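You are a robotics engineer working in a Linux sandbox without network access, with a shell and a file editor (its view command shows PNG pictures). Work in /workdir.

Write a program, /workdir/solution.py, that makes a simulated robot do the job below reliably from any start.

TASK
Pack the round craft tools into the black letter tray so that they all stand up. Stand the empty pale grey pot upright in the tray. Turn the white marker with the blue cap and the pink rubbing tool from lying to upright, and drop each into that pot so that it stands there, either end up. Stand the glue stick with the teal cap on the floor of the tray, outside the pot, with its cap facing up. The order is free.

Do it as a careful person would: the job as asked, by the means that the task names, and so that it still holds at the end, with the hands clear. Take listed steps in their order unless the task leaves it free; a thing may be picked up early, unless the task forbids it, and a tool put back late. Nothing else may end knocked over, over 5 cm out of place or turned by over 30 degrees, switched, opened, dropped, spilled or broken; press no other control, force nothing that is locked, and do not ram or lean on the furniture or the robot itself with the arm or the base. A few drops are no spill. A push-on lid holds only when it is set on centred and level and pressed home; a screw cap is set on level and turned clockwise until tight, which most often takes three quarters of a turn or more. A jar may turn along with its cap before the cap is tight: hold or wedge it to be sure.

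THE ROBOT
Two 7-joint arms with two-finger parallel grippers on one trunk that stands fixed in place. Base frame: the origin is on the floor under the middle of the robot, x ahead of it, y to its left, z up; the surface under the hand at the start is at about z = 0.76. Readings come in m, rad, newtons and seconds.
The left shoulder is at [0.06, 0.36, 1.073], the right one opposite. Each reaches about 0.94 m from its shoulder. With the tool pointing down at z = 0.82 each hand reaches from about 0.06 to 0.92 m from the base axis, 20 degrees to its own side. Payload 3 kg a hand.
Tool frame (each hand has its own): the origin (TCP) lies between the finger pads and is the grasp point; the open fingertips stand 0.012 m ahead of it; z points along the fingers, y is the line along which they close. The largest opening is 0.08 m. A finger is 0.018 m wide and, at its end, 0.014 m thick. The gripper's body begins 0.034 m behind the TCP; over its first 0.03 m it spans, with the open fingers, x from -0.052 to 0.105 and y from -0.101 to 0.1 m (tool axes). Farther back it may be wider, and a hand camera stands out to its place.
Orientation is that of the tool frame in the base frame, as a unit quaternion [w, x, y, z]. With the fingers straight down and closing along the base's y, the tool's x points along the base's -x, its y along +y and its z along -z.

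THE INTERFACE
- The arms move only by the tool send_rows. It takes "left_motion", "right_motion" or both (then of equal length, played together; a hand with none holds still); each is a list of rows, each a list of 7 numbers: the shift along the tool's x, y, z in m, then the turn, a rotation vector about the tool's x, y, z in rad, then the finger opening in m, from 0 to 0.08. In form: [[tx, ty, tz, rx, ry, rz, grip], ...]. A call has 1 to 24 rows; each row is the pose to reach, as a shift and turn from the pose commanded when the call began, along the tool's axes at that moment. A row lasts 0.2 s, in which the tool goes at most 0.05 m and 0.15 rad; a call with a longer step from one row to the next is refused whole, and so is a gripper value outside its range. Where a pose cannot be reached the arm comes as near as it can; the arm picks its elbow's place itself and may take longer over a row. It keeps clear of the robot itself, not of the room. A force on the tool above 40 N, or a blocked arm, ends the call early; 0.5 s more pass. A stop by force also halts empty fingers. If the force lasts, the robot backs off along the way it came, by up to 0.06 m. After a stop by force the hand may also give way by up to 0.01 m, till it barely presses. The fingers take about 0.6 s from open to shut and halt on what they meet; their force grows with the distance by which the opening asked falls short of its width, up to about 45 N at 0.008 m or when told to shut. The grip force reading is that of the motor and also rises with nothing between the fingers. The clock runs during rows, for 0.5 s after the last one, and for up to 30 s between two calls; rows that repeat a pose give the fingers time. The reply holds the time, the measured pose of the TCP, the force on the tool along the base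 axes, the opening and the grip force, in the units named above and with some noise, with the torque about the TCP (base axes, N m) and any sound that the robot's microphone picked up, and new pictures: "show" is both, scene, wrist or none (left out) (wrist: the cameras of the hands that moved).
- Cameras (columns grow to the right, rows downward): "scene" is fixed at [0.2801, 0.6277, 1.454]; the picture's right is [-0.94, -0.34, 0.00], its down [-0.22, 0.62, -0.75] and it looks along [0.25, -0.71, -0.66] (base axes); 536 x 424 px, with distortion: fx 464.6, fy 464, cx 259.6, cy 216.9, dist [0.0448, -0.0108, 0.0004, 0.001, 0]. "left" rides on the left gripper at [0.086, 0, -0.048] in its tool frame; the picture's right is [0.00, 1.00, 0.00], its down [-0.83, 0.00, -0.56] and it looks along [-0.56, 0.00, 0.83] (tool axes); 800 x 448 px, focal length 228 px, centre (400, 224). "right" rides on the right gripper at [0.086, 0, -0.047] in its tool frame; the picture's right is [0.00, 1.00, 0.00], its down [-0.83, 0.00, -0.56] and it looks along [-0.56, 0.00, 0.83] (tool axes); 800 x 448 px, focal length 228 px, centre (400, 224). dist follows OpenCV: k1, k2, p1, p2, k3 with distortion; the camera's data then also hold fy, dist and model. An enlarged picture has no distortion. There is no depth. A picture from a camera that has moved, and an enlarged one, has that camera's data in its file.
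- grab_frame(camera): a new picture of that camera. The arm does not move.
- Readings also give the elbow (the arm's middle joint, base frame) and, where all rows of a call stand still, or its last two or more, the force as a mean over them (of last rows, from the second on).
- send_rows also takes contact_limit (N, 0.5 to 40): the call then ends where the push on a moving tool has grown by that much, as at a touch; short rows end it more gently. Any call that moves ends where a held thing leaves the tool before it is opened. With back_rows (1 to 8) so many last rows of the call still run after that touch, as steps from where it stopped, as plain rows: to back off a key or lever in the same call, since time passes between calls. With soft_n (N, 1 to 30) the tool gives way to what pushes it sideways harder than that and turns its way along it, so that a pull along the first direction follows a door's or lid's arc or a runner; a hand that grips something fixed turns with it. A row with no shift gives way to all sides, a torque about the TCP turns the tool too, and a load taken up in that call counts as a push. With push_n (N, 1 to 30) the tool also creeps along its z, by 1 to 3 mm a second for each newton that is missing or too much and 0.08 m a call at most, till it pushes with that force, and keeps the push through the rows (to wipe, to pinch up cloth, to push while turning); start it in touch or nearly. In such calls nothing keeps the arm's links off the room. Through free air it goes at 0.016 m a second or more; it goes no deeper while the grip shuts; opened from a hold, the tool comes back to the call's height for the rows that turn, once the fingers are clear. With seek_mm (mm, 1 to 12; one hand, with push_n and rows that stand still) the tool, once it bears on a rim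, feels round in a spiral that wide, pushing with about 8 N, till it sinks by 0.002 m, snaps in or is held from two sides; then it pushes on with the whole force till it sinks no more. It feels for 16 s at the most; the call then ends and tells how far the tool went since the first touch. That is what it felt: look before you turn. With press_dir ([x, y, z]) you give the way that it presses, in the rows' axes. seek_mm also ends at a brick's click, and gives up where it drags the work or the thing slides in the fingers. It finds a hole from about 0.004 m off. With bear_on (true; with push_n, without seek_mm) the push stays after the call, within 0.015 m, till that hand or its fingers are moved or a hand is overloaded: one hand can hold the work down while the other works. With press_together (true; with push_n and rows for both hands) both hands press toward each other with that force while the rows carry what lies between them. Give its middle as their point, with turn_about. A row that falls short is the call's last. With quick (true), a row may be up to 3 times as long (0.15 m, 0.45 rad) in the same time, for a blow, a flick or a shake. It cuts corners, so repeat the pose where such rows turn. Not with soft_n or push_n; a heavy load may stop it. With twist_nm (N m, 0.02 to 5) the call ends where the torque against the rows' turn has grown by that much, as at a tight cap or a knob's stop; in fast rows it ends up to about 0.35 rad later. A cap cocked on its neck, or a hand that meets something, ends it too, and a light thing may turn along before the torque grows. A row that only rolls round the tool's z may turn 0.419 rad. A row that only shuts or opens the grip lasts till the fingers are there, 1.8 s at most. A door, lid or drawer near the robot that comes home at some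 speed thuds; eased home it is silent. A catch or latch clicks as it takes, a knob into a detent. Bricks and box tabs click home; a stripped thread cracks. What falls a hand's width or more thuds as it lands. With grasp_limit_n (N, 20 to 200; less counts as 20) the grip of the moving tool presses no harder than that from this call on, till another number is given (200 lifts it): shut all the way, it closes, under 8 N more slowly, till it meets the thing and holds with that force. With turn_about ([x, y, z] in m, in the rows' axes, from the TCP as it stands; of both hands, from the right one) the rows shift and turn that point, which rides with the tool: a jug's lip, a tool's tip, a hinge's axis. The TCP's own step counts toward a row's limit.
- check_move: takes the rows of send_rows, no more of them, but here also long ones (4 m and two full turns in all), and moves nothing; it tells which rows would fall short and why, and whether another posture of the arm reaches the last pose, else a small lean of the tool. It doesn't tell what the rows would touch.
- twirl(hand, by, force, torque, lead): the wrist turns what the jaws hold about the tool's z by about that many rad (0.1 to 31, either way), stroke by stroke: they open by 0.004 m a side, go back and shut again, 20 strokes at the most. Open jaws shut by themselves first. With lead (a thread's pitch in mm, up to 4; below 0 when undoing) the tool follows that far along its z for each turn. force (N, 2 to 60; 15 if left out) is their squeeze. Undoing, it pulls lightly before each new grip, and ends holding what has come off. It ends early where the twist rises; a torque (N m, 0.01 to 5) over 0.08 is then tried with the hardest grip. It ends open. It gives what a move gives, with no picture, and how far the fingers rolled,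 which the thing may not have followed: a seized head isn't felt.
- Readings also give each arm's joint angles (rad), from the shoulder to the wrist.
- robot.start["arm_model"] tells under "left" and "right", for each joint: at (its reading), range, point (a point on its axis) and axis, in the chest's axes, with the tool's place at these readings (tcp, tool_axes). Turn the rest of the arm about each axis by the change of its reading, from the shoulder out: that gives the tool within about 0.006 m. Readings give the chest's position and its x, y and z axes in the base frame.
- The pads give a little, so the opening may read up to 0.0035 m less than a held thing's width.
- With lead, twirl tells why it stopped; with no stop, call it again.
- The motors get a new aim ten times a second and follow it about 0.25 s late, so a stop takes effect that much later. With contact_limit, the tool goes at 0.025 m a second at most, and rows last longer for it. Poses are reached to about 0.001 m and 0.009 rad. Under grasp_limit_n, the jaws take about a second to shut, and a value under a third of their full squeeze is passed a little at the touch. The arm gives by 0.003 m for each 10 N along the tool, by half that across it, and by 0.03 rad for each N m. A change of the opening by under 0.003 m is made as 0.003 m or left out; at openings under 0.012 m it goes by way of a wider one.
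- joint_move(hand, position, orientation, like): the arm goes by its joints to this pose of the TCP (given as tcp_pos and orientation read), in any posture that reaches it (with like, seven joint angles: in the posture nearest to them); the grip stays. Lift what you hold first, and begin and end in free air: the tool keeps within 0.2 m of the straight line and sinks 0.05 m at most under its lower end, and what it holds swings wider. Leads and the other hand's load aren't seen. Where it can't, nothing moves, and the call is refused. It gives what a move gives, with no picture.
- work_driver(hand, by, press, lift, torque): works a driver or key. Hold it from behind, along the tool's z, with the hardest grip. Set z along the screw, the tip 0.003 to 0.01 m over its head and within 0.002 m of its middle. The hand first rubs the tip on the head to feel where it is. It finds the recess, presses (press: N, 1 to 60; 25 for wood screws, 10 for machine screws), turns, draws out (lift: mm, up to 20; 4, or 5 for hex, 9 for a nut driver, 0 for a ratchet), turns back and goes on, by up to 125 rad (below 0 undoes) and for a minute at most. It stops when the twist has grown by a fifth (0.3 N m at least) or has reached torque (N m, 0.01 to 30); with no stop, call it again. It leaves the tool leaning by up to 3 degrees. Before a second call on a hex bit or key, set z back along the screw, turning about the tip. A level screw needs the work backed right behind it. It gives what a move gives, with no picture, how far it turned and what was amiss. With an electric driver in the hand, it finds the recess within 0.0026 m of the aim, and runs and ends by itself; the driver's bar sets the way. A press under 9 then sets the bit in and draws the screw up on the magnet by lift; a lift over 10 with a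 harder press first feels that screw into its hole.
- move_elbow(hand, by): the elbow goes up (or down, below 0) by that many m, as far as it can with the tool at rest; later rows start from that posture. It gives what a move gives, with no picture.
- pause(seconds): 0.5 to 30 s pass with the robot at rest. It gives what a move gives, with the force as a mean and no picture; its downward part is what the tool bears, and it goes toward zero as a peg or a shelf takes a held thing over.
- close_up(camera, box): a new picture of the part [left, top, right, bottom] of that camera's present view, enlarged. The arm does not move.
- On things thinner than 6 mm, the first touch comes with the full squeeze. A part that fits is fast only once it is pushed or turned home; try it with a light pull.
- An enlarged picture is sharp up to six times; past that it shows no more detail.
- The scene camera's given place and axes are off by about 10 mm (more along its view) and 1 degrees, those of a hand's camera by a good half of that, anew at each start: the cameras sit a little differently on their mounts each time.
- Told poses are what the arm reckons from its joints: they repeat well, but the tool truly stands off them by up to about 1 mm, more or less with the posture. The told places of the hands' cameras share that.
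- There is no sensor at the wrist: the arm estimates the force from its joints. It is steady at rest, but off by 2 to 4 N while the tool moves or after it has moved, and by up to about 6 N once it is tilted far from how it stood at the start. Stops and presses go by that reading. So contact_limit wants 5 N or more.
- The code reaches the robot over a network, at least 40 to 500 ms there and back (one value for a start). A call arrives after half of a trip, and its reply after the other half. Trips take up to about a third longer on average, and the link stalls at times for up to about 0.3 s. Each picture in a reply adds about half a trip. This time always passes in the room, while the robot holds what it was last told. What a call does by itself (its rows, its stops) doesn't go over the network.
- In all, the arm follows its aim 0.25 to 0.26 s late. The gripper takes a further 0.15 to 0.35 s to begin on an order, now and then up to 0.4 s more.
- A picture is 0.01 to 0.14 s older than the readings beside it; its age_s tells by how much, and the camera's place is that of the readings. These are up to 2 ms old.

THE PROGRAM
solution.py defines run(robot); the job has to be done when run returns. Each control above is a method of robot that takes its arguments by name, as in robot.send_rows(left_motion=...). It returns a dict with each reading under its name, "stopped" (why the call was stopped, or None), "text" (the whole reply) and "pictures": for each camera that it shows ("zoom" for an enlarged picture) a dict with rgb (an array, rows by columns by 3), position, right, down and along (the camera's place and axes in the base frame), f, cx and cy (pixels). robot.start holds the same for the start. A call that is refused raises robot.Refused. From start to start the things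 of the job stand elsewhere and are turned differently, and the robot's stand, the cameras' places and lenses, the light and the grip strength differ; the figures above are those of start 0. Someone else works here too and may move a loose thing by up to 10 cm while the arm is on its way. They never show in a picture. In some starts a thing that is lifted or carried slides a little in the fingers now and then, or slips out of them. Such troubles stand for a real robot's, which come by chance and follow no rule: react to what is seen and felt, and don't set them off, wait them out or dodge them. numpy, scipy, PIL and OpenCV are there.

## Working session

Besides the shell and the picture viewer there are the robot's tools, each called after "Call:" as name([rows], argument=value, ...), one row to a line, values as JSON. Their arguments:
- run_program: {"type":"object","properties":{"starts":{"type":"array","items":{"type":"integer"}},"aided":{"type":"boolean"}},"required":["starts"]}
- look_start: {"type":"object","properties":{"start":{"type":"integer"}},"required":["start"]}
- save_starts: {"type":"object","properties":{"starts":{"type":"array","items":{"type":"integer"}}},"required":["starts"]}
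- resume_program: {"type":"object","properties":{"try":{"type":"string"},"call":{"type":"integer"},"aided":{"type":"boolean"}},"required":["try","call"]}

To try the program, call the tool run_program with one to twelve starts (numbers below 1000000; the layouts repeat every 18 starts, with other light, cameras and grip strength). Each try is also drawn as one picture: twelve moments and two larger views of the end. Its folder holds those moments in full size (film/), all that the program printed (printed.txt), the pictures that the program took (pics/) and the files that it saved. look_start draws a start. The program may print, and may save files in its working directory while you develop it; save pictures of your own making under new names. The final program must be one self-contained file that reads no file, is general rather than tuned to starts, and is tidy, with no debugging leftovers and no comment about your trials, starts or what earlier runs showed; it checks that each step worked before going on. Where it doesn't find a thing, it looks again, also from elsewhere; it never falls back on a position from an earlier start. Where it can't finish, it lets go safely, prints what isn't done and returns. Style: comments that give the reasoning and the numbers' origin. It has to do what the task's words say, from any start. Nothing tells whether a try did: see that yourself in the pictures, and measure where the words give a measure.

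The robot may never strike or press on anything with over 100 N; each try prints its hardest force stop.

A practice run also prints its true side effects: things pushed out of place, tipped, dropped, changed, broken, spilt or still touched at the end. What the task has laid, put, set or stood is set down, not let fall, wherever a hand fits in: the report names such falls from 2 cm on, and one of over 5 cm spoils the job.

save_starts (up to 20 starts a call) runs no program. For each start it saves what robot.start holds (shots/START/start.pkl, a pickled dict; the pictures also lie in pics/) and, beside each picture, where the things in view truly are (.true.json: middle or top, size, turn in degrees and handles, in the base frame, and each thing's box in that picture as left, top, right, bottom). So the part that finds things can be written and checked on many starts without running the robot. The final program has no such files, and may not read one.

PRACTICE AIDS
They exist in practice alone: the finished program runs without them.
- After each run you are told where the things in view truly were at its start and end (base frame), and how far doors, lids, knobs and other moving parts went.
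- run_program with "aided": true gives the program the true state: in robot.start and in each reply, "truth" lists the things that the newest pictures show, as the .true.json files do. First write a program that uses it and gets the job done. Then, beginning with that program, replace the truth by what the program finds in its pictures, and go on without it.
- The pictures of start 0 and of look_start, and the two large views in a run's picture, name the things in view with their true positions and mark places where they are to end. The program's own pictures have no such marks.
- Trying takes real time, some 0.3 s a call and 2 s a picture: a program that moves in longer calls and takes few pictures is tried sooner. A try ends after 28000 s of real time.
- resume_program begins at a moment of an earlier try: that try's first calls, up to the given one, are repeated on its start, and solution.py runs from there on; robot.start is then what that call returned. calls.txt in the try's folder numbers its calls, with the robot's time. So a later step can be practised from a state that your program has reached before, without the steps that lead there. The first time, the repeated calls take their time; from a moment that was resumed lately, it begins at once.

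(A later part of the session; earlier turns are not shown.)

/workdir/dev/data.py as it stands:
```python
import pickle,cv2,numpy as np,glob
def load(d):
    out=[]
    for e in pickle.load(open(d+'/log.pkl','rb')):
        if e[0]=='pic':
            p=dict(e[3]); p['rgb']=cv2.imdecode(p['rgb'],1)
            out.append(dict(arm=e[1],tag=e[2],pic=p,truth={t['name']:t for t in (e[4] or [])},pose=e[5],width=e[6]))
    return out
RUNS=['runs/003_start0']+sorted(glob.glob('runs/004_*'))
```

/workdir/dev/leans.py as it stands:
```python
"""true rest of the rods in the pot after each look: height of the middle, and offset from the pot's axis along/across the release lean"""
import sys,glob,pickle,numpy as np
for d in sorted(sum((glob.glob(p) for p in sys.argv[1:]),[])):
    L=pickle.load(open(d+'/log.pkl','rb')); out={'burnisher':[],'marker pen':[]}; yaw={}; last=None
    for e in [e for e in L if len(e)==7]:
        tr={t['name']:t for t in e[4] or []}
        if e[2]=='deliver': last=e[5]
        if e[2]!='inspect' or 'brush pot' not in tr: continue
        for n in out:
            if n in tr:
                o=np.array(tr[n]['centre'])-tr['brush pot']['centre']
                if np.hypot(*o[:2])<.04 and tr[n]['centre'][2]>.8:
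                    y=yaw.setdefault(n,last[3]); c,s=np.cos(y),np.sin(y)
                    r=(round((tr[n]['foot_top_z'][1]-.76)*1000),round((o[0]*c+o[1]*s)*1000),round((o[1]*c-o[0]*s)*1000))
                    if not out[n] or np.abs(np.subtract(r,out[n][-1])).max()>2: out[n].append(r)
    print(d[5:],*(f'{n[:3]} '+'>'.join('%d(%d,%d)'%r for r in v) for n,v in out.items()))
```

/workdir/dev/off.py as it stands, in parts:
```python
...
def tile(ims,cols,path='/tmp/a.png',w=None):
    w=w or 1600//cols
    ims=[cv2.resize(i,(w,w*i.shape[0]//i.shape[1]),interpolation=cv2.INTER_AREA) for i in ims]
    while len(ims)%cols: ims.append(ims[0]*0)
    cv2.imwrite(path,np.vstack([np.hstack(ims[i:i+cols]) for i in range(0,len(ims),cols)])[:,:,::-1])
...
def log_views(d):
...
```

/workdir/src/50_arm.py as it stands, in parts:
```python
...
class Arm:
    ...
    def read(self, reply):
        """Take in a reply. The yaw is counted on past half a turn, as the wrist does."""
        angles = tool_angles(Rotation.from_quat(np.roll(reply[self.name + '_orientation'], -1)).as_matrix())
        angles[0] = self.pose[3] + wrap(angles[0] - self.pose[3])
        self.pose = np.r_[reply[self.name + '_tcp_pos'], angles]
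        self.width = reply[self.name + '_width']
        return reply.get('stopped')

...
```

Call:
run_program(starts=[73,91,79,94,96,89,72,74,80,82,83,84], aided=true)

```text
start 73: the program ran to its end; ended at 982 s after 720 calls; force stops 0; side effects: none; picture: runs/013_start73/film.png
truly, at the start (base frame, m): brush pot middle [0.547, -0.004, 0.807], turned -162.0 degrees; tray top [0.462, -0.496, 0.764], turned -13.0 degrees; marker pen middle [0.456, 0.202, 0.769], turned -38.0 degrees; burnisher middle [0.769, 0.078, 0.772], turned -140.0 degrees; glue stick middle [0.416, 0.067, 0.808], turned 47.0 degrees; white backing board middle [0.733, 0.268, 0.761], turned -77.0 degrees; spent backing paper middle [0.762, 0.234, 0.763], its own corners [[0.734, 0.248, 0.763], [0.732, 0.222, 0.763], [0.79, 0.225, 0.763], [0.792, 0.241, 0.763]], 100% lying open; olive sprig transfer middle [0.79, 0.113, 0.767], its own corners [[0.79, 0.126, 0.767], [0.754, 0.097, 0.767], [0.823, 0.111, 0.767], [0.828, 0.13, 0.767]], 100% lying open; printout middle [0.801, 0.304, 0.763], its own corners [[0.741, 0.379, 0.763], [0.744, 0.227, 0.763], [0.86, 0.229, 0.763], [0.857, 0.381, 0.761]], 100% lying open; letter tray middle [0.462, -0.496, 0.792], turned -13.0 degrees; framed sign middle [0.8, 0.0, 0.767], turned -90.0 degrees; glue gun switch middle [0.685, -0.44, 0.792], slid to 0.0 (shut 0.0, open 0.008); hot glue gun middle [0.72, -0.405, 0.775], turned -90.0 degrees; glue gun trigger middle [0.72, -0.408, 0.775], slid to -0.0 (shut 0.0, open 0.012)
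truly, at the end (base frame, m): brush pot middle [0.511, -0.446, 0.811], turned -168.0 degrees; tray top [0.462, -0.496, 0.764], turned -13.0 degrees; marker pen middle [0.493, -0.435, 0.835], turned -33.0 degrees; burnisher middle [0.591, 0.11, 0.765], turned 0.0 degrees; glue stick middle [0.43, -0.531, 0.812], turned 29.0 degrees; letter tray middle [0.462, -0.496, 0.792], turned -13.0 degrees; old wood plaque middle [0.7, 0.665, 0.766], turned -94.0 degrees
truly, parts that move: glue gun switch slides from 0 (shut) to 8 (open) mm: 0 at the start, 0 to 0 on the way, 0 at the end; glue gun trigger slides from 0 (shut) to 12 (open) mm: -0 at the start, -0 to -0 on the way, -0 at the end; loaded glue stick slides from 0 (shut) to 50 (open) mm: 0 at the start, 0 to 0 on the way, 0 at the end
Not standing in place: rubbing tool.
tries [1, 20, 1, 1] cpu 104 lean [90, 13]

start 91: the program ran to its end; ended at 1099 s after 771 calls; force stops 0; side effects: none; picture: runs/013_start91/film.png
truly, at the start (base frame, m): brush pot middle [0.547, -0.004, 0.807], turned -162.0 degrees; tray top [0.462, -0.496, 0.764], turned -13.0 degrees; marker pen middle [0.456, 0.202, 0.769], turned -38.0 degrees; burnisher middle [0.769, 0.078, 0.772], turned -140.0 degrees; glue stick middle [0.416, 0.067, 0.808], turned 47.0 degrees; letter tray middle [0.462, -0.496, 0.792], turned -13.0 degrees; glue gun switch middle [0.685, -0.44, 0.792], slid to 0.0 (shut 0.0, open 0.008)
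truly, at the end (base frame, m): brush pot middle [0.506, -0.441, 0.811], turned -165.0 degrees; tray top [0.462, -0.496, 0.764], turned -13.0 degrees; marker pen middle [0.491, -0.431, 0.834], turned -36.0 degrees; burnisher middle [0.61, 0.07, 0.765], turned 0.0 degrees; glue stick middle [0.418, -0.499, 0.812], turned 52.0 degrees; letter tray middle [0.462, -0.496, 0.792], turned -13.0 degrees; old wood plaque middle [0.7, 0.665, 0.766], turned -94.0 degrees
truly, parts that move: glue gun switch slides from 0 (shut) to 8 (open) mm: 0 at the start, 0 to 0 on the way, 0 at the end; glue gun trigger slides from 0 (shut) to 12 (open) mm: -0 at the start, -0 to -0 on the way, -0 at the end; loaded glue stick slides from 0 (shut) to 50 (open) mm: 0 at the start, 0 to 0 on the way, 0 at the end
Not standing in place: rubbing tool.
tries [1, 20, 1, 1] cpu 137 lean [89, 20]

start 79: the program ran to its end; ended at 399 s after 230 calls; force stops 1, the hardest at 40 N; side effects: none; picture: runs/013_start79/film.png
truly, at the start (base frame, m): brush pot middle [0.452, -0.089, 0.807], turned -64.0 degrees; tray top [0.468, -0.356, 0.764], turned -172.0 degrees; marker pen middle [0.494, 0.239, 0.769], turned -55.0 degrees; burnisher middle [0.769, 0.028, 0.772], turned -140.0 degrees; glue stick middle [0.49, 0.069, 0.808], turned -53.0 degrees; letter tray middle [0.468, -0.356, 0.792], turned -172.0 degrees; white backing board middle [0.733, 0.218, 0.761], turned -77.0 degrees; glue gun switch middle [0.685, -0.49, 0.792], slid to 0.0 (shut 0.0, open 0.008); spent backing paper middle [0.762, 0.184, 0.763], its own corners [[0.734, 0.198, 0.763], [0.732, 0.172, 0.763], [0.79, 0.175, 0.763], [0.792, 0.191, 0.763]], 100% lying open; glue gun trigger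 middle [0.72, -0.458, 0.775], slid to -0.0 (shut 0.0, open 0.012); hot glue gun middle [0.72, -0.455, 0.775], turned -90.0 degrees; olive sprig transfer middle [0.79, 0.063, 0.767], its own corners [[0.79, 0.076, 0.767], [0.754, 0.047, 0.767], [0.823, 0.061, 0.767], [0.828, 0.08, 0.767]], 100% lying open; small leaf transfer middle [0.782, -0.244, 0.76], its own corners [[0.746, -0.238, 0.76], [0.769, -0.255, 0.76], [0.796, -0.254, 0.76], [0.818, -0.236, 0.76]], 100% lying open; loaded glue stick middle [0.685, -0.523, 0.776], slid to 0.0 (shut 0.0, open 0.05)
truly, at the end (base frame, m): brush pot middle [0.445, -0.292, 0.811], turned -73.0 degrees; tray top [0.468, -0.356, 0.764], turned -172.0 degrees; marker pen middle [0.459, -0.302, 0.835], turned -114.0 degrees; burnisher middle [0.434, -0.309, 0.825], turned -132.0 degrees; glue stick middle [0.492, -0.411, 0.812], turned -53.0 degrees
truly, parts that move: glue gun switch slides from 0 (shut) to 8 (open) mm: 0 at the start, 0 to 0 on the way, 0 at the end; glue gun trigger slides from 0 (shut) to 12 (open) mm: -0 at the start, -0 to -0 on the way, -0 at the end; loaded glue stick slides from 0 (shut) to 50 (open) mm: 0 at the start, 0 to 0 on the way, 0 at the end
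All four things stand in the tray.
tries [1, 1, 3, 1] cpu 67 lean [14, 1]

start 94: the program ran to its end; ended at 362 s after 206 calls; force stops 0; side effects: none; picture: runs/013_start94/film.png
truly, at the start (base frame, m): brush pot middle [0.536, 0.164, 0.807], turned 91.0 degrees; tray top [0.496, -0.41, 0.764], turned 17.0 degrees; marker pen middle [0.575, 0.277, 0.769], turned 132.0 degrees; burnisher middle [0.819, 0.028, 0.772], turned -140.0 degrees; glue stick middle [0.498, -0.045, 0.808], turned -81.0 degrees; letter tray middle [0.496, -0.41, 0.792], turned 17.0 degrees
truly, at the end (base frame, m): brush pot middle [0.513, -0.332, 0.811], turned 96.0 degrees; tray top [0.496, -0.41, 0.764], turned 17.0 degrees; marker pen middle [0.493, -0.328, 0.835], turned 92.0 degrees; burnisher middle [0.533, -0.329, 0.826], turned -9.0 degrees; glue stick middle [0.52, -0.463, 0.812], turned -81.0 degrees; letter tray middle [0.496, -0.41, 0.792], turned 17.0 degrees
truly, parts that move: glue gun trigger slides from 0 (shut) to 12 (open) mm: -0 at the start, -0 to -0 on the way, -0 at the end; glue gun switch slides from 0 (shut) to 8 (open) mm: 0 at the start, 0 to 0 on the way, 0 at the end; loaded glue stick slides from 0 (shut) to 50 (open) mm: 0 at the start, 0 to 0 on the way, 0 at the end
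All four things stand in the tray.
tries [2, 1, 2, 1] cpu 55 lean [15, 1]

start 96: the program ran to its end; ended at 387 s after 176 calls; force stops 0; side effects: none; picture: runs/013_start96/film.png
truly, at the start (base frame, m): brush pot middle [0.485, 0.033, 0.807], turned -106.0 degrees; tray top [0.415, -0.327, 0.764], turned 149.0 degrees; marker pen middle [0.432, 0.294, 0.769], turned -64.0 degrees; burnisher middle [0.719, 0.128, 0.772], turned -140.0 degrees; glue stick middle [0.307, 0.055, 0.808], turned -90.0 degrees; white backing board middle [0.683, 0.318, 0.761], turned -77.0 degrees; letter tray middle [0.415, -0.327, 0.792], turned 149.0 degrees; spent backing paper middle [0.712, 0.284, 0.763], its own corners [[0.684, 0.298, 0.763], [0.682, 0.272, 0.763], [0.74, 0.274, 0.763], [0.742, 0.29, 0.763]], 100% lying open; glue gun switch middle [0.635, -0.39, 0.792], slid to 0.0 (shut 0.0, open 0.008); olive sprig transfer middle [0.74, 0.163, 0.767], its own corners [[0.74, 0.176, 0.767], [0.704, 0.147, 0.767], [0.774, 0.161, 0.767], [0.778, 0.18, 0.767]], 100% lying open; glue gun trigger middle [0.67, -0.358, 0.775], slid to -0.0 (shut 0.0, open 0.012); hot glue gun middle [0.67, -0.355, 0.775], turned -90.0 degrees; small leaf transfer middle [0.732, -0.144, 0.76], its own corners [[0.696, -0.139, 0.76], [0.719, -0.155, 0.76], [0.746, -0.154, 0.76], [0.768, -0.136, 0.76]], 100% lying open; printout middle [0.751, 0.354, 0.763], its own corners [[0.691, 0.429, 0.763], [0.694, 0.277, 0.763], [0.81, 0.279, 0.763], [0.807, 0.431, 0.761]], 100% lying open; silicone glue mat middle [0.675, -0.37, 0.761], turned -88.0 degrees; loaded glue stick middle [0.635, -0.423, 0.776], slid to 0.0 (shut 0.0, open 0.05)
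truly, at the end (base frame, m): brush pot middle [0.46, -0.266, 0.811], turned -107.0 degrees; tray top [0.415, -0.327, 0.764], turned 149.0 degrees; marker pen middle [0.45, -0.248, 0.835], turned -146.0 degrees; burnisher middle [0.449, -0.284, 0.825], turned -140.0 degrees; glue stick middle [0.374, -0.345, 0.812], turned -90.0 degrees; old wood plaque middle [0.65, 0.715, 0.766], turned -94.0 degrees; bare wood plaque middle [0.66, 0.52, 0.766], turned -87.0 degrees
truly, parts that move: glue gun switch slides from 0 (shut) to 8 (open) mm: 0 at the start, 0 to 0 on the way, 0 at the end; glue gun trigger slides from 0 (shut) to 12 (open) mm: -0 at the start, -0 to -0 on the way, -0 at the end; loaded glue stick slides from 0 (shut) to 50 (open) mm: 0 at the start, 0 to 0 on the way, 0 at the end
All four things stand in the tray.
tries [1, 1, 2, 1] cpu 51 lean [21, 0]

start 89: the program ran to its end; ended at 419 s after 203 calls; force stops 1, the hardest at 40 N; side effects: none; picture: runs/013_start89/film.png
truly, at the start (base frame, m): brush pot middle [0.432, -0.023, 0.807], turned -91.0 degrees; tray top [0.39, -0.269, 0.764], turned -8.0 degrees; marker pen middle [0.383, 0.197, 0.769], turned 120.0 degrees; burnisher middle [0.719, 0.078, 0.772], turned -140.0 degrees; glue stick middle [0.511, 0.121, 0.808], turned -16.0 degrees; glue gun switch middle [0.635, -0.44, 0.792], slid to 0.0 (shut 0.0, open 0.008); glue gun trigger middle [0.67, -0.408, 0.775], slid to -0.0 (shut 0.0, open 0.012); hot glue gun middle [0.67, -0.405, 0.775], turned -90.0 degrees; small leaf transfer middle [0.732, -0.194, 0.76], its own corners [[0.696, -0.188, 0.76], [0.719, -0.205, 0.76], [0.746, -0.204, 0.76], [0.768, -0.186, 0.76]], 100% lying open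; letter tray middle [0.39, -0.269, 0.792], turned -8.0 degrees; silicone glue mat middle [0.675, -0.42, 0.761], turned -88.0 degrees; loaded glue stick middle [0.635, -0.473, 0.776], slid to 0.0 (shut 0.0, open 0.05); large leaf transfer middle [0.786, -0.215, 0.76], its own corners [[0.769, -0.19, 0.76], [0.754, -0.215, 0.76], [0.801, -0.242, 0.76], [0.821, -0.216, 0.76]], 100% lying open; white backing board middle [0.683, 0.268, 0.761], turned -77.0 degrees; wooden heart middle [0.822, -0.301, 0.762], turned -70.0 degrees; spent backing paper middle [0.712, 0.234, 0.763], its own corners [[0.684, 0.248, 0.763], [0.682, 0.222, 0.763], [0.74, 0.225, 0.763], [0.742, 0.241, 0.763]], 100% lying open
truly, at the end (base frame, m): brush pot middle [0.388, -0.197, 0.811], turned -94.0 degrees; tray top [0.39, -0.269, 0.764], turned -8.0 degrees; marker pen middle [0.403, -0.204, 0.835], turned -117.0 degrees; burnisher middle [0.368, -0.207, 0.827], turned -170.0 degrees; glue stick middle [0.396, -0.326, 0.812], turned -20.0 degrees
truly, parts that move: glue gun switch slides from 0 (shut) to 8 (open) mm: 0 at the start, 0 to 0 on the way, 0 at the end; glue gun trigger slides from 0 (shut) to 12 (open) mm: -0 at the start, -0 to -0 on the way, -0 at the end; loaded glue stick slides from 0 (shut) to 50 (open) mm: 0 at the start, 0 to 0 on the way, 0 at the end
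All four things stand in the tray.
tries [1, 1, 2, 1] cpu 56 lean [10, 1]

start 72: the program ran to its end; ended at 348 s after 161 calls; force stops 0; side effects: none; picture: runs/013_start72/film.png
truly, at the start (base frame, m): brush pot middle [0.557, -0.006, 0.807], turned -121.0 degrees; tray top [0.511, -0.319, 0.764], turned 173.0 degrees; marker pen middle [0.583, 0.277, 0.769], turned -29.0 degrees; burnisher middle [0.819, 0.078, 0.772], turned -140.0 degrees; glue stick middle [0.454, 0.145, 0.808], turned -3.0 degrees; letter tray middle [0.511, -0.319, 0.792], turned 173.0 degrees; white backing board middle [0.783, 0.268, 0.761], turned -77.0 degrees; bare wood plaque middle [0.76, 0.47, 0.766], turned -87.0 degrees; spent backing paper middle [0.812, 0.234, 0.763], its own corners [[0.784, 0.248, 0.763], [0.782, 0.222, 0.763], [0.84, 0.225, 0.763], [0.842, 0.241, 0.763]], 100% lying open; glue gun switch middle [0.735, -0.44, 0.792], slid to 0.0 (shut 0.0, open 0.008); printout middle [0.851, 0.304, 0.763], its own corners [[0.791, 0.379, 0.763], [0.794, 0.227, 0.763], [0.91, 0.229, 0.763], [0.907, 0.381, 0.761]], 100% lying open; hot glue gun middle [0.77, -0.405, 0.775], turned -90.0 degrees; glue gun trigger middle [0.77, -0.408, 0.775], slid to -0.0 (shut 0.0, open 0.012)
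truly, at the end (base frame, m): brush pot middle [0.525, -0.249, 0.811], turned -121.0 degrees; tray top [0.511, -0.319, 0.764], turned 173.0 degrees; marker pen middle [0.505, -0.239, 0.835], turned -117.0 degrees; burnisher middle [0.518, -0.27, 0.826], turned -123.0 degrees; glue stick middle [0.536, -0.366, 0.812], turned -3.0 degrees
truly, parts that move: glue gun switch slides from 0 (shut) to 8 (open) mm: 0 at the start, 0 to 0 on the way, 0 at the end; glue gun trigger slides from 0 (shut) to 12 (open) mm: -0 at the start, -0 to -0 on the way, -0 at the end; loaded glue stick slides from 0 (shut) to 50 (open) mm: 0 at the start, 0 to 0 on the way, 0 at the end
All four things stand in the tray.
tries [1, 1, 1, 1] cpu 47 lean [13, 1]

start 74: the program ran to its end; ended at 288 s after 162 calls; force stops 0; side effects: none; picture: runs/013_start74/film.png
truly, at the start (base frame, m): brush pot middle [0.526, -0.001, 0.807], turned -177.0 degrees; tray top [0.491, -0.283, 0.764], turned 2.0 degrees; marker pen middle [0.532, 0.335, 0.769], turned 162.0 degrees; burnisher middle [0.769, 0.078, 0.772], turned -140.0 degrees; glue stick middle [0.565, 0.14, 0.808], turned -40.0 degrees; letter tray middle [0.491, -0.283, 0.792], turned 2.0 degrees; white backing board middle [0.733, 0.268, 0.761], turned -77.0 degrees; small leaf transfer middle [0.782, -0.194, 0.76], its own corners [[0.746, -0.189, 0.76], [0.769, -0.205, 0.76], [0.796, -0.204, 0.76], [0.818, -0.186, 0.76]], 100% lying open; spent backing paper middle [0.762, 0.234, 0.763], its own corners [[0.734, 0.248, 0.763], [0.732, 0.222, 0.763], [0.79, 0.224, 0.763], [0.792, 0.24, 0.763]], 100% lying open; bare wood plaque middle [0.71, 0.47, 0.766], turned -87.0 degrees; large leaf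 transfer middle [0.836, -0.215, 0.76], its own corners [[0.819, -0.19, 0.76], [0.804, -0.215, 0.76], [0.851, -0.242, 0.76], [0.87, -0.217, 0.76]], 100% lying open; printout middle [0.801, 0.304, 0.763], its own corners [[0.741, 0.379, 0.763], [0.744, 0.227, 0.763], [0.86, 0.229, 0.763], [0.857, 0.381, 0.761]], 100% lying open; glue gun switch middle [0.685, -0.44, 0.792], slid to 0.0 (shut 0.0, open 0.008); framed sign middle [0.8, 0.0, 0.767], turned -90.0 degrees; glue gun trigger middle [0.72, -0.408, 0.775], slid to -0.0 (shut 0.0, open 0.012); hot glue gun middle [0.72, -0.405, 0.775], turned -90.0 degrees
truly, at the end (base frame, m): brush pot middle [0.515, -0.206, 0.811], turned -179.0 degrees; tray top [0.491, -0.283, 0.764], turned 2.0 degrees; marker pen middle [0.51, -0.189, 0.835], turned -167.0 degrees; burnisher middle [0.513, -0.232, 0.826], turned -81.0 degrees; glue stick middle [0.505, -0.334, 0.812], turned -60.0 degrees
truly, parts that move: glue gun switch slides from 0 (shut) to 8 (open) mm: 0 at the start, 0 to 0 on the way, 0 at the end; glue gun trigger slides from 0 (shut) to 12 (open) mm: -0 at the start, -0 to -0 on the way, -0 at the end; loaded glue stick slides from 0 (shut) to 50 (open) mm: 0 at the start, 0 to 0 on the way, 0 at the end
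All four things stand in the tray.
tries [1, 1, 1, 1] cpu 47 lean [14, 1]

start 80: the program ran to its end; ended at 367 s after 215 calls; force stops 0; side effects: none; picture: runs/013_start80/film.png
truly, at the start (base frame, m): brush pot middle [0.569, 0.142, 0.807], turned 8.0 degrees; tray top [0.474, -0.325, 0.764], turned 103.0 degrees; marker pen middle [0.513, 0.295, 0.769], turned -114.0 degrees; burnisher middle [0.769, 0.078, 0.772], turned -140.0 degrees; glue stick middle [0.412, -0.142, 0.808], turned 20.0 degrees; letter tray middle [0.474, -0.325, 0.792], turned 103.0 degrees; glue gun switch middle [0.685, -0.44, 0.792], slid to 0.0 (shut 0.0, open 0.008); glue gun trigger middle [0.72, -0.408, 0.775], slid to -0.0 (shut 0.0, open 0.012); hot glue gun middle [0.72, -0.405, 0.775], turned -90.0 degrees; small leaf transfer middle [0.782, -0.194, 0.76], its own corners [[0.746, -0.189, 0.76], [0.769, -0.205, 0.76], [0.796, -0.204, 0.76], [0.818, -0.186, 0.76]], 100% lying open; silicone glue mat middle [0.725, -0.42, 0.761], turned -88.0 degrees; loaded glue stick middle [0.685, -0.473, 0.776], slid to 0.0 (shut 0.0, open 0.05); large leaf transfer middle [0.836, -0.215, 0.76], its own corners [[0.819, -0.19, 0.76], [0.804, -0.215, 0.76], [0.851, -0.242, 0.76], [0.87, -0.217, 0.76]], 100% lying open; white backing board middle [0.733, 0.268, 0.761], turned -77.0 degrees; spent backing paper middle [0.762, 0.234, 0.763], its own corners [[0.734, 0.248, 0.763], [0.732, 0.222, 0.763], [0.79, 0.224, 0.763], [0.792, 0.24, 0.763]], 100% lying open; wooden heart middle [0.872, -0.301, 0.762], turned -70.0 degrees
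truly, at the end (base frame, m): brush pot middle [0.539, -0.302, 0.811], turned 11.0 degrees; tray top [0.474, -0.325, 0.764], turned 103.0 degrees; marker pen middle [0.546, -0.292, 0.832], turned -164.0 degrees; burnisher middle [0.56, -0.299, 0.827], turned -25.0 degrees; glue stick middle [0.416, -0.319, 0.812], turned 21.0 degrees
truly, parts that move: glue gun switch slides from 0 (shut) to 8 (open) mm: 0 at the start, 0 to 0 on the way, 0 at the end; glue gun trigger slides from 0 (shut) to 12 (open) mm: -0 at the start, -0 to -0 on the way, -0 at the end; loaded glue stick slides from 0 (shut) to 50 (open) mm: 0 at the start, 0 to 0 on the way, 0 at the end
All four things stand in the tray.
tries [1, 2, 2, 1] cpu 59 lean [8, 28]

start 82: the program ran to its end; ended at 345 s after 196 calls; force stops 0; side effects: none; picture: runs/013_start82/film.png
truly, at the start (base frame, m): brush pot middle [0.442, 0.016, 0.807], turned -3.0 degrees; tray top [0.45, -0.269, 0.764], turned 8.0 degrees; marker pen middle [0.463, 0.132, 0.769], turned -8.0 degrees; burnisher middle [0.769, 0.078, 0.772], turned -140.0 degrees; glue stick middle [0.366, 0.057, 0.808], turned 60.0 degrees; small leaf transfer middle [0.782, -0.194, 0.76], its own corners [[0.746, -0.188, 0.76], [0.769, -0.205, 0.76], [0.796, -0.204, 0.76], [0.818, -0.186, 0.76]], 100% lying open; glue gun switch middle [0.685, -0.44, 0.792], slid to 0.0 (shut 0.0, open 0.008); white backing board middle [0.733, 0.268, 0.761], turned -77.0 degrees; glue gun trigger middle [0.72, -0.408, 0.775], slid to -0.0 (shut 0.0, open 0.012); hot glue gun middle [0.72, -0.405, 0.775], turned -90.0 degrees; spent backing paper middle [0.762, 0.234, 0.763], its own corners [[0.734, 0.248, 0.763],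 [0.732, 0.222, 0.763], [0.79, 0.225, 0.763], [0.792, 0.241, 0.763]], 100% lying open; large leaf transfer middle [0.836, -0.215, 0.76], its own corners [[0.819, -0.19, 0.76], [0.804, -0.215, 0.76], [0.851, -0.242, 0.76], [0.871, -0.216, 0.76]], 100% lying open; letter tray middle [0.45, -0.269, 0.792], turned 8.0 degrees; silicone glue mat middle [0.725, -0.42, 0.761], turned -88.0 degrees; loaded glue stick middle [0.685, -0.473, 0.776], slid to 0.0 (shut 0.0, open 0.05)
truly, at the end (base frame, m): brush pot middle [0.442, -0.205, 0.811], turned 12.0 degrees; tray top [0.451, -0.278, 0.764], turned 8.0 degrees; marker pen middle [0.463, -0.205, 0.835], turned 93.0 degrees; burnisher middle [0.443, -0.207, 0.818], turned 90.0 degrees; glue stick middle [0.471, -0.331, 0.812], turned 46.0 degrees
truly, parts that move: glue gun switch slides from 0 (shut) to 8 (open) mm: 0 at the start, 0 to 0 on the way, 0 at the end; glue gun trigger slides from 0 (shut) to 12 (open) mm: -0 at the start, -0 to -0 on the way, -0 at the end; loaded glue stick slides from 0 (shut) to 50 (open) mm: 0 at the start, 0 to 0 on the way, 0 at the end
All four things stand in the tray.
tries [2, 7, 1, 1] cpu 64 lean [32, 1]

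start 83: the program ran to its end; ended at 334 s after 191 calls; force stops 0; side effects: none; picture: runs/013_start83/film.png
truly, at the start (base frame, m): brush pot middle [0.63, 0.012, 0.807], turned 176.0 degrees; tray top [0.523, -0.246, 0.764], turned -30.0 degrees; marker pen middle [0.574, 0.181, 0.769], turned -140.0 degrees; burnisher middle [0.819, 0.128, 0.772], turned -140.0 degrees; glue stick middle [0.487, 0.008, 0.808], turned -75.0 degrees; letter tray middle [0.523, -0.246, 0.792], turned -30.0 degrees; glue gun switch middle [0.735, -0.39, 0.792], slid to 0.0 (shut 0.0, open 0.008); hot glue gun middle [0.77, -0.355, 0.775], turned -90.0 degrees; glue gun trigger middle [0.77, -0.358, 0.775], slid to -0.0 (shut 0.0, open 0.012); loaded glue stick middle [0.735, -0.423, 0.776], slid to 0.0 (shut 0.0, open 0.05); silicone glue mat middle [0.775, -0.37, 0.761], turned -88.0 degrees; small leaf transfer middle [0.832, -0.144, 0.76], its own corners [[0.796, -0.139, 0.76], [0.819, -0.155, 0.76], [0.846, -0.154, 0.76], [0.868, -0.136, 0.76]], 100% lying open; large leaf transfer middle [0.886, -0.165, 0.76], its own corners [[0.869, -0.14, 0.76], [0.854, -0.165, 0.76], [0.901, -0.192, 0.76], [0.92, -0.167, 0.76]], 100% lying open; wooden heart middle [0.922, -0.251, 0.762], turned -70.0 degrees; wooden star middle [0.937, -0.316, 0.762], turned -98.0 degrees; white backing board middle [0.783, 0.318, 0.761], turned -77.0 degrees
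truly, at the end (base frame, m): brush pot middle [0.565, -0.179, 0.811], turned 176.0 degrees; tray top [0.523, -0.246, 0.764], turned -30.0 degrees; marker pen middle [0.544, -0.168, 0.835], turned -117.0 degrees; burnisher middle [0.554, -0.193, 0.822], turned -119.0 degrees; glue stick middle [0.486, -0.285, 0.812], turned -64.0 degrees
truly, parts that move: glue gun switch slides from 0 (shut) to 8 (open) mm: 0 at the start, 0 to 0 on the way, 0 at the end; glue gun trigger slides from 0 (shut) to 12 (open) mm: -0 at the start, -0 to -0 on the way, -0 at the end; loaded glue stick slides from 0 (shut) to 50 (open) mm: 0 at the start, 0 to 0 on the way, 0 at the end
All four things stand in the tray.
tries [1, 1, 1, 2] cpu 58 lean [21, 1]

start 84: the program ran to its end; ended at 392 s after 208 calls; force stops 0; side effects: none; picture: runs/013_start84/film.png
truly, at the start (base frame, m): brush pot middle [0.551, 0.157, 0.807], turned 32.0 degrees; tray top [0.522, -0.381, 0.764], turned -178.0 degrees; marker pen middle [0.445, 0.32, 0.769], turned 67.0 degrees; burnisher middle [0.819, 0.078, 0.772], turned -140.0 degrees; glue stick middle [0.416, 0.066, 0.808], turned 23.0 degrees; white backing board middle [0.783, 0.268, 0.761], turned -77.0 degrees; spent backing paper middle [0.812, 0.234, 0.763], its own corners [[0.784, 0.248, 0.763], [0.782, 0.222, 0.763], [0.84, 0.225, 0.763], [0.842, 0.241, 0.763]], 100% lying open; letter tray middle [0.522, -0.381, 0.792], turned -178.0 degrees; printout middle [0.851, 0.304, 0.763], its own corners [[0.791, 0.379, 0.763], [0.794, 0.227, 0.763], [0.91, 0.229, 0.763], [0.907, 0.381, 0.761]], 100% lying open; olive sprig transfer middle [0.84, 0.113, 0.767], its own corners [[0.84, 0.126, 0.767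], [0.804, 0.097, 0.767], [0.873, 0.111, 0.767], [0.878, 0.13, 0.767]], 100% lying open
truly, at the end (base frame, m): brush pot middle [0.537, -0.321, 0.811], turned 34.0 degrees; tray top [0.522, -0.381, 0.764], turned -177.0 degrees; marker pen middle [0.527, -0.311, 0.833], turned 163.0 degrees; burnisher middle [0.533, -0.345, 0.825], turned -88.0 degrees; glue stick middle [0.546, -0.445, 0.812], turned 8.0 degrees
truly, parts that move: glue gun switch slides from 0 (shut) to 8 (open) mm: 0 at the start, 0 to 0 on the way, 0 at the end; glue gun trigger slides from 0 (shut) to 12 (open) mm: -0 at the start, -0 to -0 on the way, -0 at the end; loaded glue stick slides from 0 (shut) to 50 (open) mm: 0 at the start, 0 to 0 on the way, 0 at the end
All four things stand in the tray.
tries [2, 1, 2, 1] cpu 60 lean [7, 23]
```

```bash
cd /workdir && python dev/brief.py runs/013_start73 | head -24; echo; grep -h "passed its limit" -B2 -A2 runs/013*/out.txt | tr -s ' ' | cut -c1-220; python dev/brief.py runs/013_start82;  python dev/leans.py 'runs/013*'
```

```text
== runs/013_start73
 34.2 #9 search tra [.464 -.5 .76] tilt 90 yaw -103 sc .39 ERR [2 -4] tilt 0 z [.76, .825] seen False
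 34.2 CHOOSE pot ('right', ([.56 , -.039, .841, .349, . , .]), .029, .0)
 96.9 CHOOSE marker ('right', ([.42 , .232, .775, 2.483, .661, .]), .042, .05)
 151.4 CHOOSE glue stick ('right', ([.416, .067, .842, 1.571, -.925, .]), .048, .05)
 202.5 ASIDE rubbing tool 2.1 s ('left', ([.75 , .07 , .781, -2.447, .572, .]), .034, .05)
 227.0 #40 inhand d [-4. . -.] .12 rub [.764 .083 .798] tilt 78 yaw -141 sc .46 ERR [-4 4 2] tilt 14 z [.777, .815]
 233.1 SLIP
 245.8 ASIDE rubbing tool 1.0 s ('left', ([.646, .115, .773, -.548, .646, .]), .034, .05)
 271.0 DELIVER aside True
 283.7 ASIDE rubbing tool .7 s ('left', ([.612, .107, .773, .002, .643, -.]), .034, .05)
 307.9 DELIVER aside True
 320.1 ASIDE rubbing tool .9 s ('left', ([.613, .106, .773, .004, .646, .]), .034, .05)
 344.8 DELIVER aside True
 358.4 ASIDE rubbing tool .6 s ('left', ([.612, .106, .774, -.011, .637, -.]), .034, .05)
 383.7 DELIVER aside True
 397.0 ASIDE rubbing tool .7 s ('left', ([.611, .106, .774, -.013, .64 , .]), .034, .05)
 421.9 DELIVER aside True
 434.4 ASIDE rubbing tool .8 s ('left', ([.61 , .106, .774, .003, .639, -.]), .034, .05)
 452.3 #93 inhand d [-1. -. -4.] .12 rub [.59 .106 .796] tilt 96 yaw 0 sc .52 ERR [0 -4 1] tilt 1 z [.789, .8]
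 458.8 DELIVER aside True
 471.5 ASIDE rubbing tool .6 s ('left', ([.61 , .106, .774, .009, .641, .]), .034, .05)
 494.9 DELIVER aside True
 507.3 ASIDE rubbing tool .7 s ('left', ([.611, .106, .773, .008, .641, .]), .034, .05)

 253.6 #42 track mar [0.525 0.275 0.769] tilt 90 yaw -61 sc 0.50 ERR [1 0 0] tilt 0 z [0.76, 0.778] was 0.74/1.00
 256.8 #43 track mar [0.525 0.275 0.769] tilt 90 yaw -60 sc 0.46 ERR [1 0 0] tilt 0 z [0.76, 0.778] was 0.67/1.00
 260.1 grip 0.016 stopped in row 1 (left hand): the force on the tool passed its limit at 40 N (the readings are from after the stop); the commanded pose is now the measured one
 261.0 PICK FAILED
 272.8 #47 search mar [0.525 0.274 0.769] tilt 90 yaw -60 sc 0.76 ERR [0 0 0] tilt 0 z [0.76, 0.778] seen 4
--
 194.3 #29 track mar [0.381 0.195 0.769] tilt 91 yaw 119 sc 0.56 ERR [-2 -2 0] tilt 0 z [0.76, 0.778] was 0.74/1.00
 197.4 #30 track mar [0.381 0.197 0.769] tilt 91 yaw 120 sc 0.46 ERR [-2 0 0] tilt 0 z [0.76, 0.778] was 0.66/1.00
 200.1 STOP stopped in row 5 (left hand): the force on the tool passed its limit a short by [-0. -0. 0. -0.007 -0.005 0.001] {'step': 0.0015, 'contact_limit': 6} [1.8, 1.7, 1.4] 
 203.2 grip 0.0191 None
 204.8 #31 inhand d [ 1. -0. 0.] 0.0 mar [0.381 0.196 0.799] tilt 90 yaw 119 sc 0.37 ERR [-1 0 0] tilt 0 z [0.79, 0.808]
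== runs/013_start82
 34.9 CHOOSE pot ('left', ([.442, -.021, .841, -. , . , .]), .029, .0)
 79.0 SLIP
 92.0 CHOOSE pot ('left', ([.473, -.056, .841, -1.047, . , .]), .029, .0)
 144.2 CHOOSE rubbing tool ('left', ([.749, .069, .781, -2.453, .57 , .]), .034, .05)
 165.3 grip .01 None
 166.7 #31 inhand d [-1. . -6.] .2 rub [.763 .081 .805] tilt 97 yaw -141 sc .46 ERR [-5 2 2] tilt 6 z [.793, .812]
 201.4 #36 potsearch rub [.441 -.199 .818] tilt 32 yaw 89 sc .57 ERR [-2 8 0] tilt 108 z [.763, .873] seen 4
 201.4 CHOOSE marker ('right', ([.507, .128, .775, -.147, .638, .]), .042, .05)
 230.4 #41 inhand d [. . .] .0 mar [.462 -.2 .96] tilt 4 yaw 90 sc .29 ERR [-2 -1 2] tilt 84 z [.89, 1.026]
 253.6 #45 potsearch rub [.441 -.187 .838] tilt 148 yaw -96 sc .52 ERR [-2 20 20] tilt 108 z [.763, .873] seen 4
 253.6 NUDGE rubbing tool None
 268.8 CHOOSE glue stick ('right', ([.365, .058, .842, 2.094, -.785, .]), .048, .2)
 335.1 #62 potsearch rub [.441 -.198 .819] tilt 32 yaw 91 sc .55 ERR [-2 9 1] tilt 108 z [.763, .873] seen 4
013_start72 bur 126(22,4) mar 143(1,-22)
013_start73 bur  mar 143(21,0)
013_start74 bur 127(26,5) mar 143(0,-18)
013_start79 bur 125(20,4) mar 143(1,17)
013_start80 bur 127(21,3) mar 138(11,-4)
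013_start82 bur 113(2,1) mar 143(0,-21)
013_start83 bur 122(18,2) mar 143(1,-24)
013_start84 bur 127(24,2) mar 141(12,7)
013_start89 bur 127(22,4) mar 143(-1,17)
013_start91 bur  mar 142(18,-1)
013_start94 bur 125(20,3) mar 143(4,20)
013_start96 bur 125(21,5) mar 143(-1,-21)
```

```bash
cd /workdir && grep -H "inhand.* rub " runs/01[0-3]*/out.txt | tr -s ' ' | grep -v "start73\|start91" | sed 's/runs.\(...\)_start\([0-9]*\).out.txt: *[0-9.]* \(#[0-9]*\) inhand d \(.*\]\) \([.0-9]*\) rub .* tilt \([0-9]*\) yaw.* sc \([-.0-9]*\) ERR.* tilt \([0-9]*\) .*/\1_\2 \3 turn \5 est \6 sc \7 true \8;/' | awk '{printf "%s %s t%s e%s s%s T%s | ", $1,$2,$4,$6,$8,90-$10} NR%4==0{print ""}' | cut -c1-200
cat > /tmp/t.py <<'E'
exec(open('dev/off.py').read())
ims=[]
for d,idx in [('013_start82',[31,32]),('013_start89',[30,31])]:
    V=log_views('runs/'+d); ims+=[V[i].rgb for i in idx]
tile(ims,2,w=800)
E
python /tmp/t.py
```

```text
010_42 #22 t0.0 e85 s0.47 T87 | 010_42 #23 t0.0 e9 s0.47 T11 | 010_57 #22 t0.0 e85 s0.47 T87 | 010_57 #23 t0.0 e90 s0.48 T88 | 
010_57 #31 t0.0 e89 s0.49 T89 | 010_57 #45 t0.0 e90 s0.40 T90 | 010_57 #69 t0.11 e87 s0.54 T89 | 010_57 #70 t0.0 e90 s0.58 T85 | 
010_57 #87 t0.0 e89 s0.49 T90 | 010_57 #95 t0.0 e89 s0.48 T90 | 010_57 #96 t0.0 e10 s0.45 T8 | 010_58 #30 t0.0 e85 s0.46 T87 | 
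010_58 #31 t0.14 e98 s0.51 T88 | 010_58 #32 t0.0 e90 s0.48 T84 | 010_58 #40 t0.0 e90 s0.47 T90 | 010_59 #30 t0.0 e84 s0.48 T87 | 
010_59 #31 t0.0 e10 s0.46 T12 | 010_62 #22 t0.0 e84 s0.47 T87 | 010_62 #23 t0.0 e10 s0.44 T7 | 011_46 #36 t0.0 e85 s0.46 T87 | 
011_46 #37 t0.0 e10 s0.47 T11 | 011_47 #42 t0.0 e85 s0.42 T87 | 011_47 #43 t0.0 e90 s0.44 T88 | 011_47 #55 t0.0 e89 s0.47 T90 | 
011_47 #77 t0.0 e89 s0.34 T-90 | 011_47 #85 t0.0 e89 s0.47 T-89 | 011_47 #86 t0.0 e10 s0.47 T-10 | 011_48 #43 t0.0 e86 s0.48 T87 | 
011_48 #44 t0.0 e10 s0.46 T5 | 011_75 #42 t0.0 e86 s0.48 T87 | 011_75 #43 t0.0 e10 s0.46 T10 | 012_49 #22 t0.0 e85 s0.48 T87 | 
012_49 #23 t0.0 e10 s0.47 T12 | 012_50 #22 t0.0 e85 s0.49 T85 | 012_50 #23 t0.0 e10 s0.46 T11 | 012_51 #22 t0.0 e85 s0.47 T87 | 
012_51 #23 t0.0 e10 s0.48 T8 | 012_52 #22 t0.0 e85 s0.47 T87 | 012_52 #23 t0.0 e10 s0.46 T12 | 012_53 #22 t0.14 e93 s0.50 T87 | 
012_53 #23 t0.0 e10 s0.48 T4 | 012_54 #22 t0.0 e85 s0.44 T87 | 012_54 #30 t0.0 e96 s0.43 T75 | 012_54 #31 t0.0 e10 s0.44 T11 | 
012_55 #32 t0.0 e85 s0.47 T87 | 012_55 #33 t0.0 e10 s0.46 T12 | 012_56 #22 t0.0 e85 s0.45 T87 | 012_56 #23 t0.0 e10 s0.45 T12 | 
012_60 #36 t0.0 e85 s0.46 T86 | 012_60 #37 t0.0 e10 s0.46 T11 | 012_61 #22 t0.0 e86 s0.49 T87 | 012_61 #23 t0.0 e10 s0.46 T11 | 
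012_63 #22 t0.0 e84 s0.48 T87 | 012_63 #23 t0.0 e10 s0.46 T13 | 012_76 #22 t0.0 e86 s0.47 T87 | 012_76 #23 t0.0 e10 s0.44 T11 | 
013_72 #22 t0.0 e85 s0.46 T87 | 013_72 #23 t0.0 e10 s0.45 T10 | 013_74 #22 t0.0 e85 s0.47 T87 | 013_74 #23 t0.0 e10 s0.46 T12 | 
013_79 #22 t0.0 e85 s0.47 T87 | 013_79 #23 t0.0 e10 s0.47 T12 | 013_80 #30 t0.0 e92 s0.48 T89 | 013_80 #31 t0.0 e10 s0.44 T8 | 
013_82 #31 t0.2 e97 s0.46 T84 | 013_82 #32 t0.0 e10 s0.45 T-1 | 013_83 #22 t0.0 e85 s0.46 T87 | 013_83 #23 t0.13 e2 s0.50 T12 | 
013_83 #24 t0.1 e4 s0.36 T19 | 013_83 #25 t0.0 e10 s0.37 T25 | 013_84 #28 t0.0 e86 s0.48 T87 | 013_84 #29 t0.0 e10 s0.44 T11 | 
013_89 #22 t0.0 e85 s0.47 T87 | 013_89 #23 t0.0 e10 s0.46 T11 | 013_94 #28 t0.0 e85 s0.47 T87 | 013_94 #29 t0.0 e10 s0.44 T12 | 
013_96 #22 t0.0 e85 s0.46 T87 | 013_96 #23 t0.0 e10 s0.46 T11 | 
```

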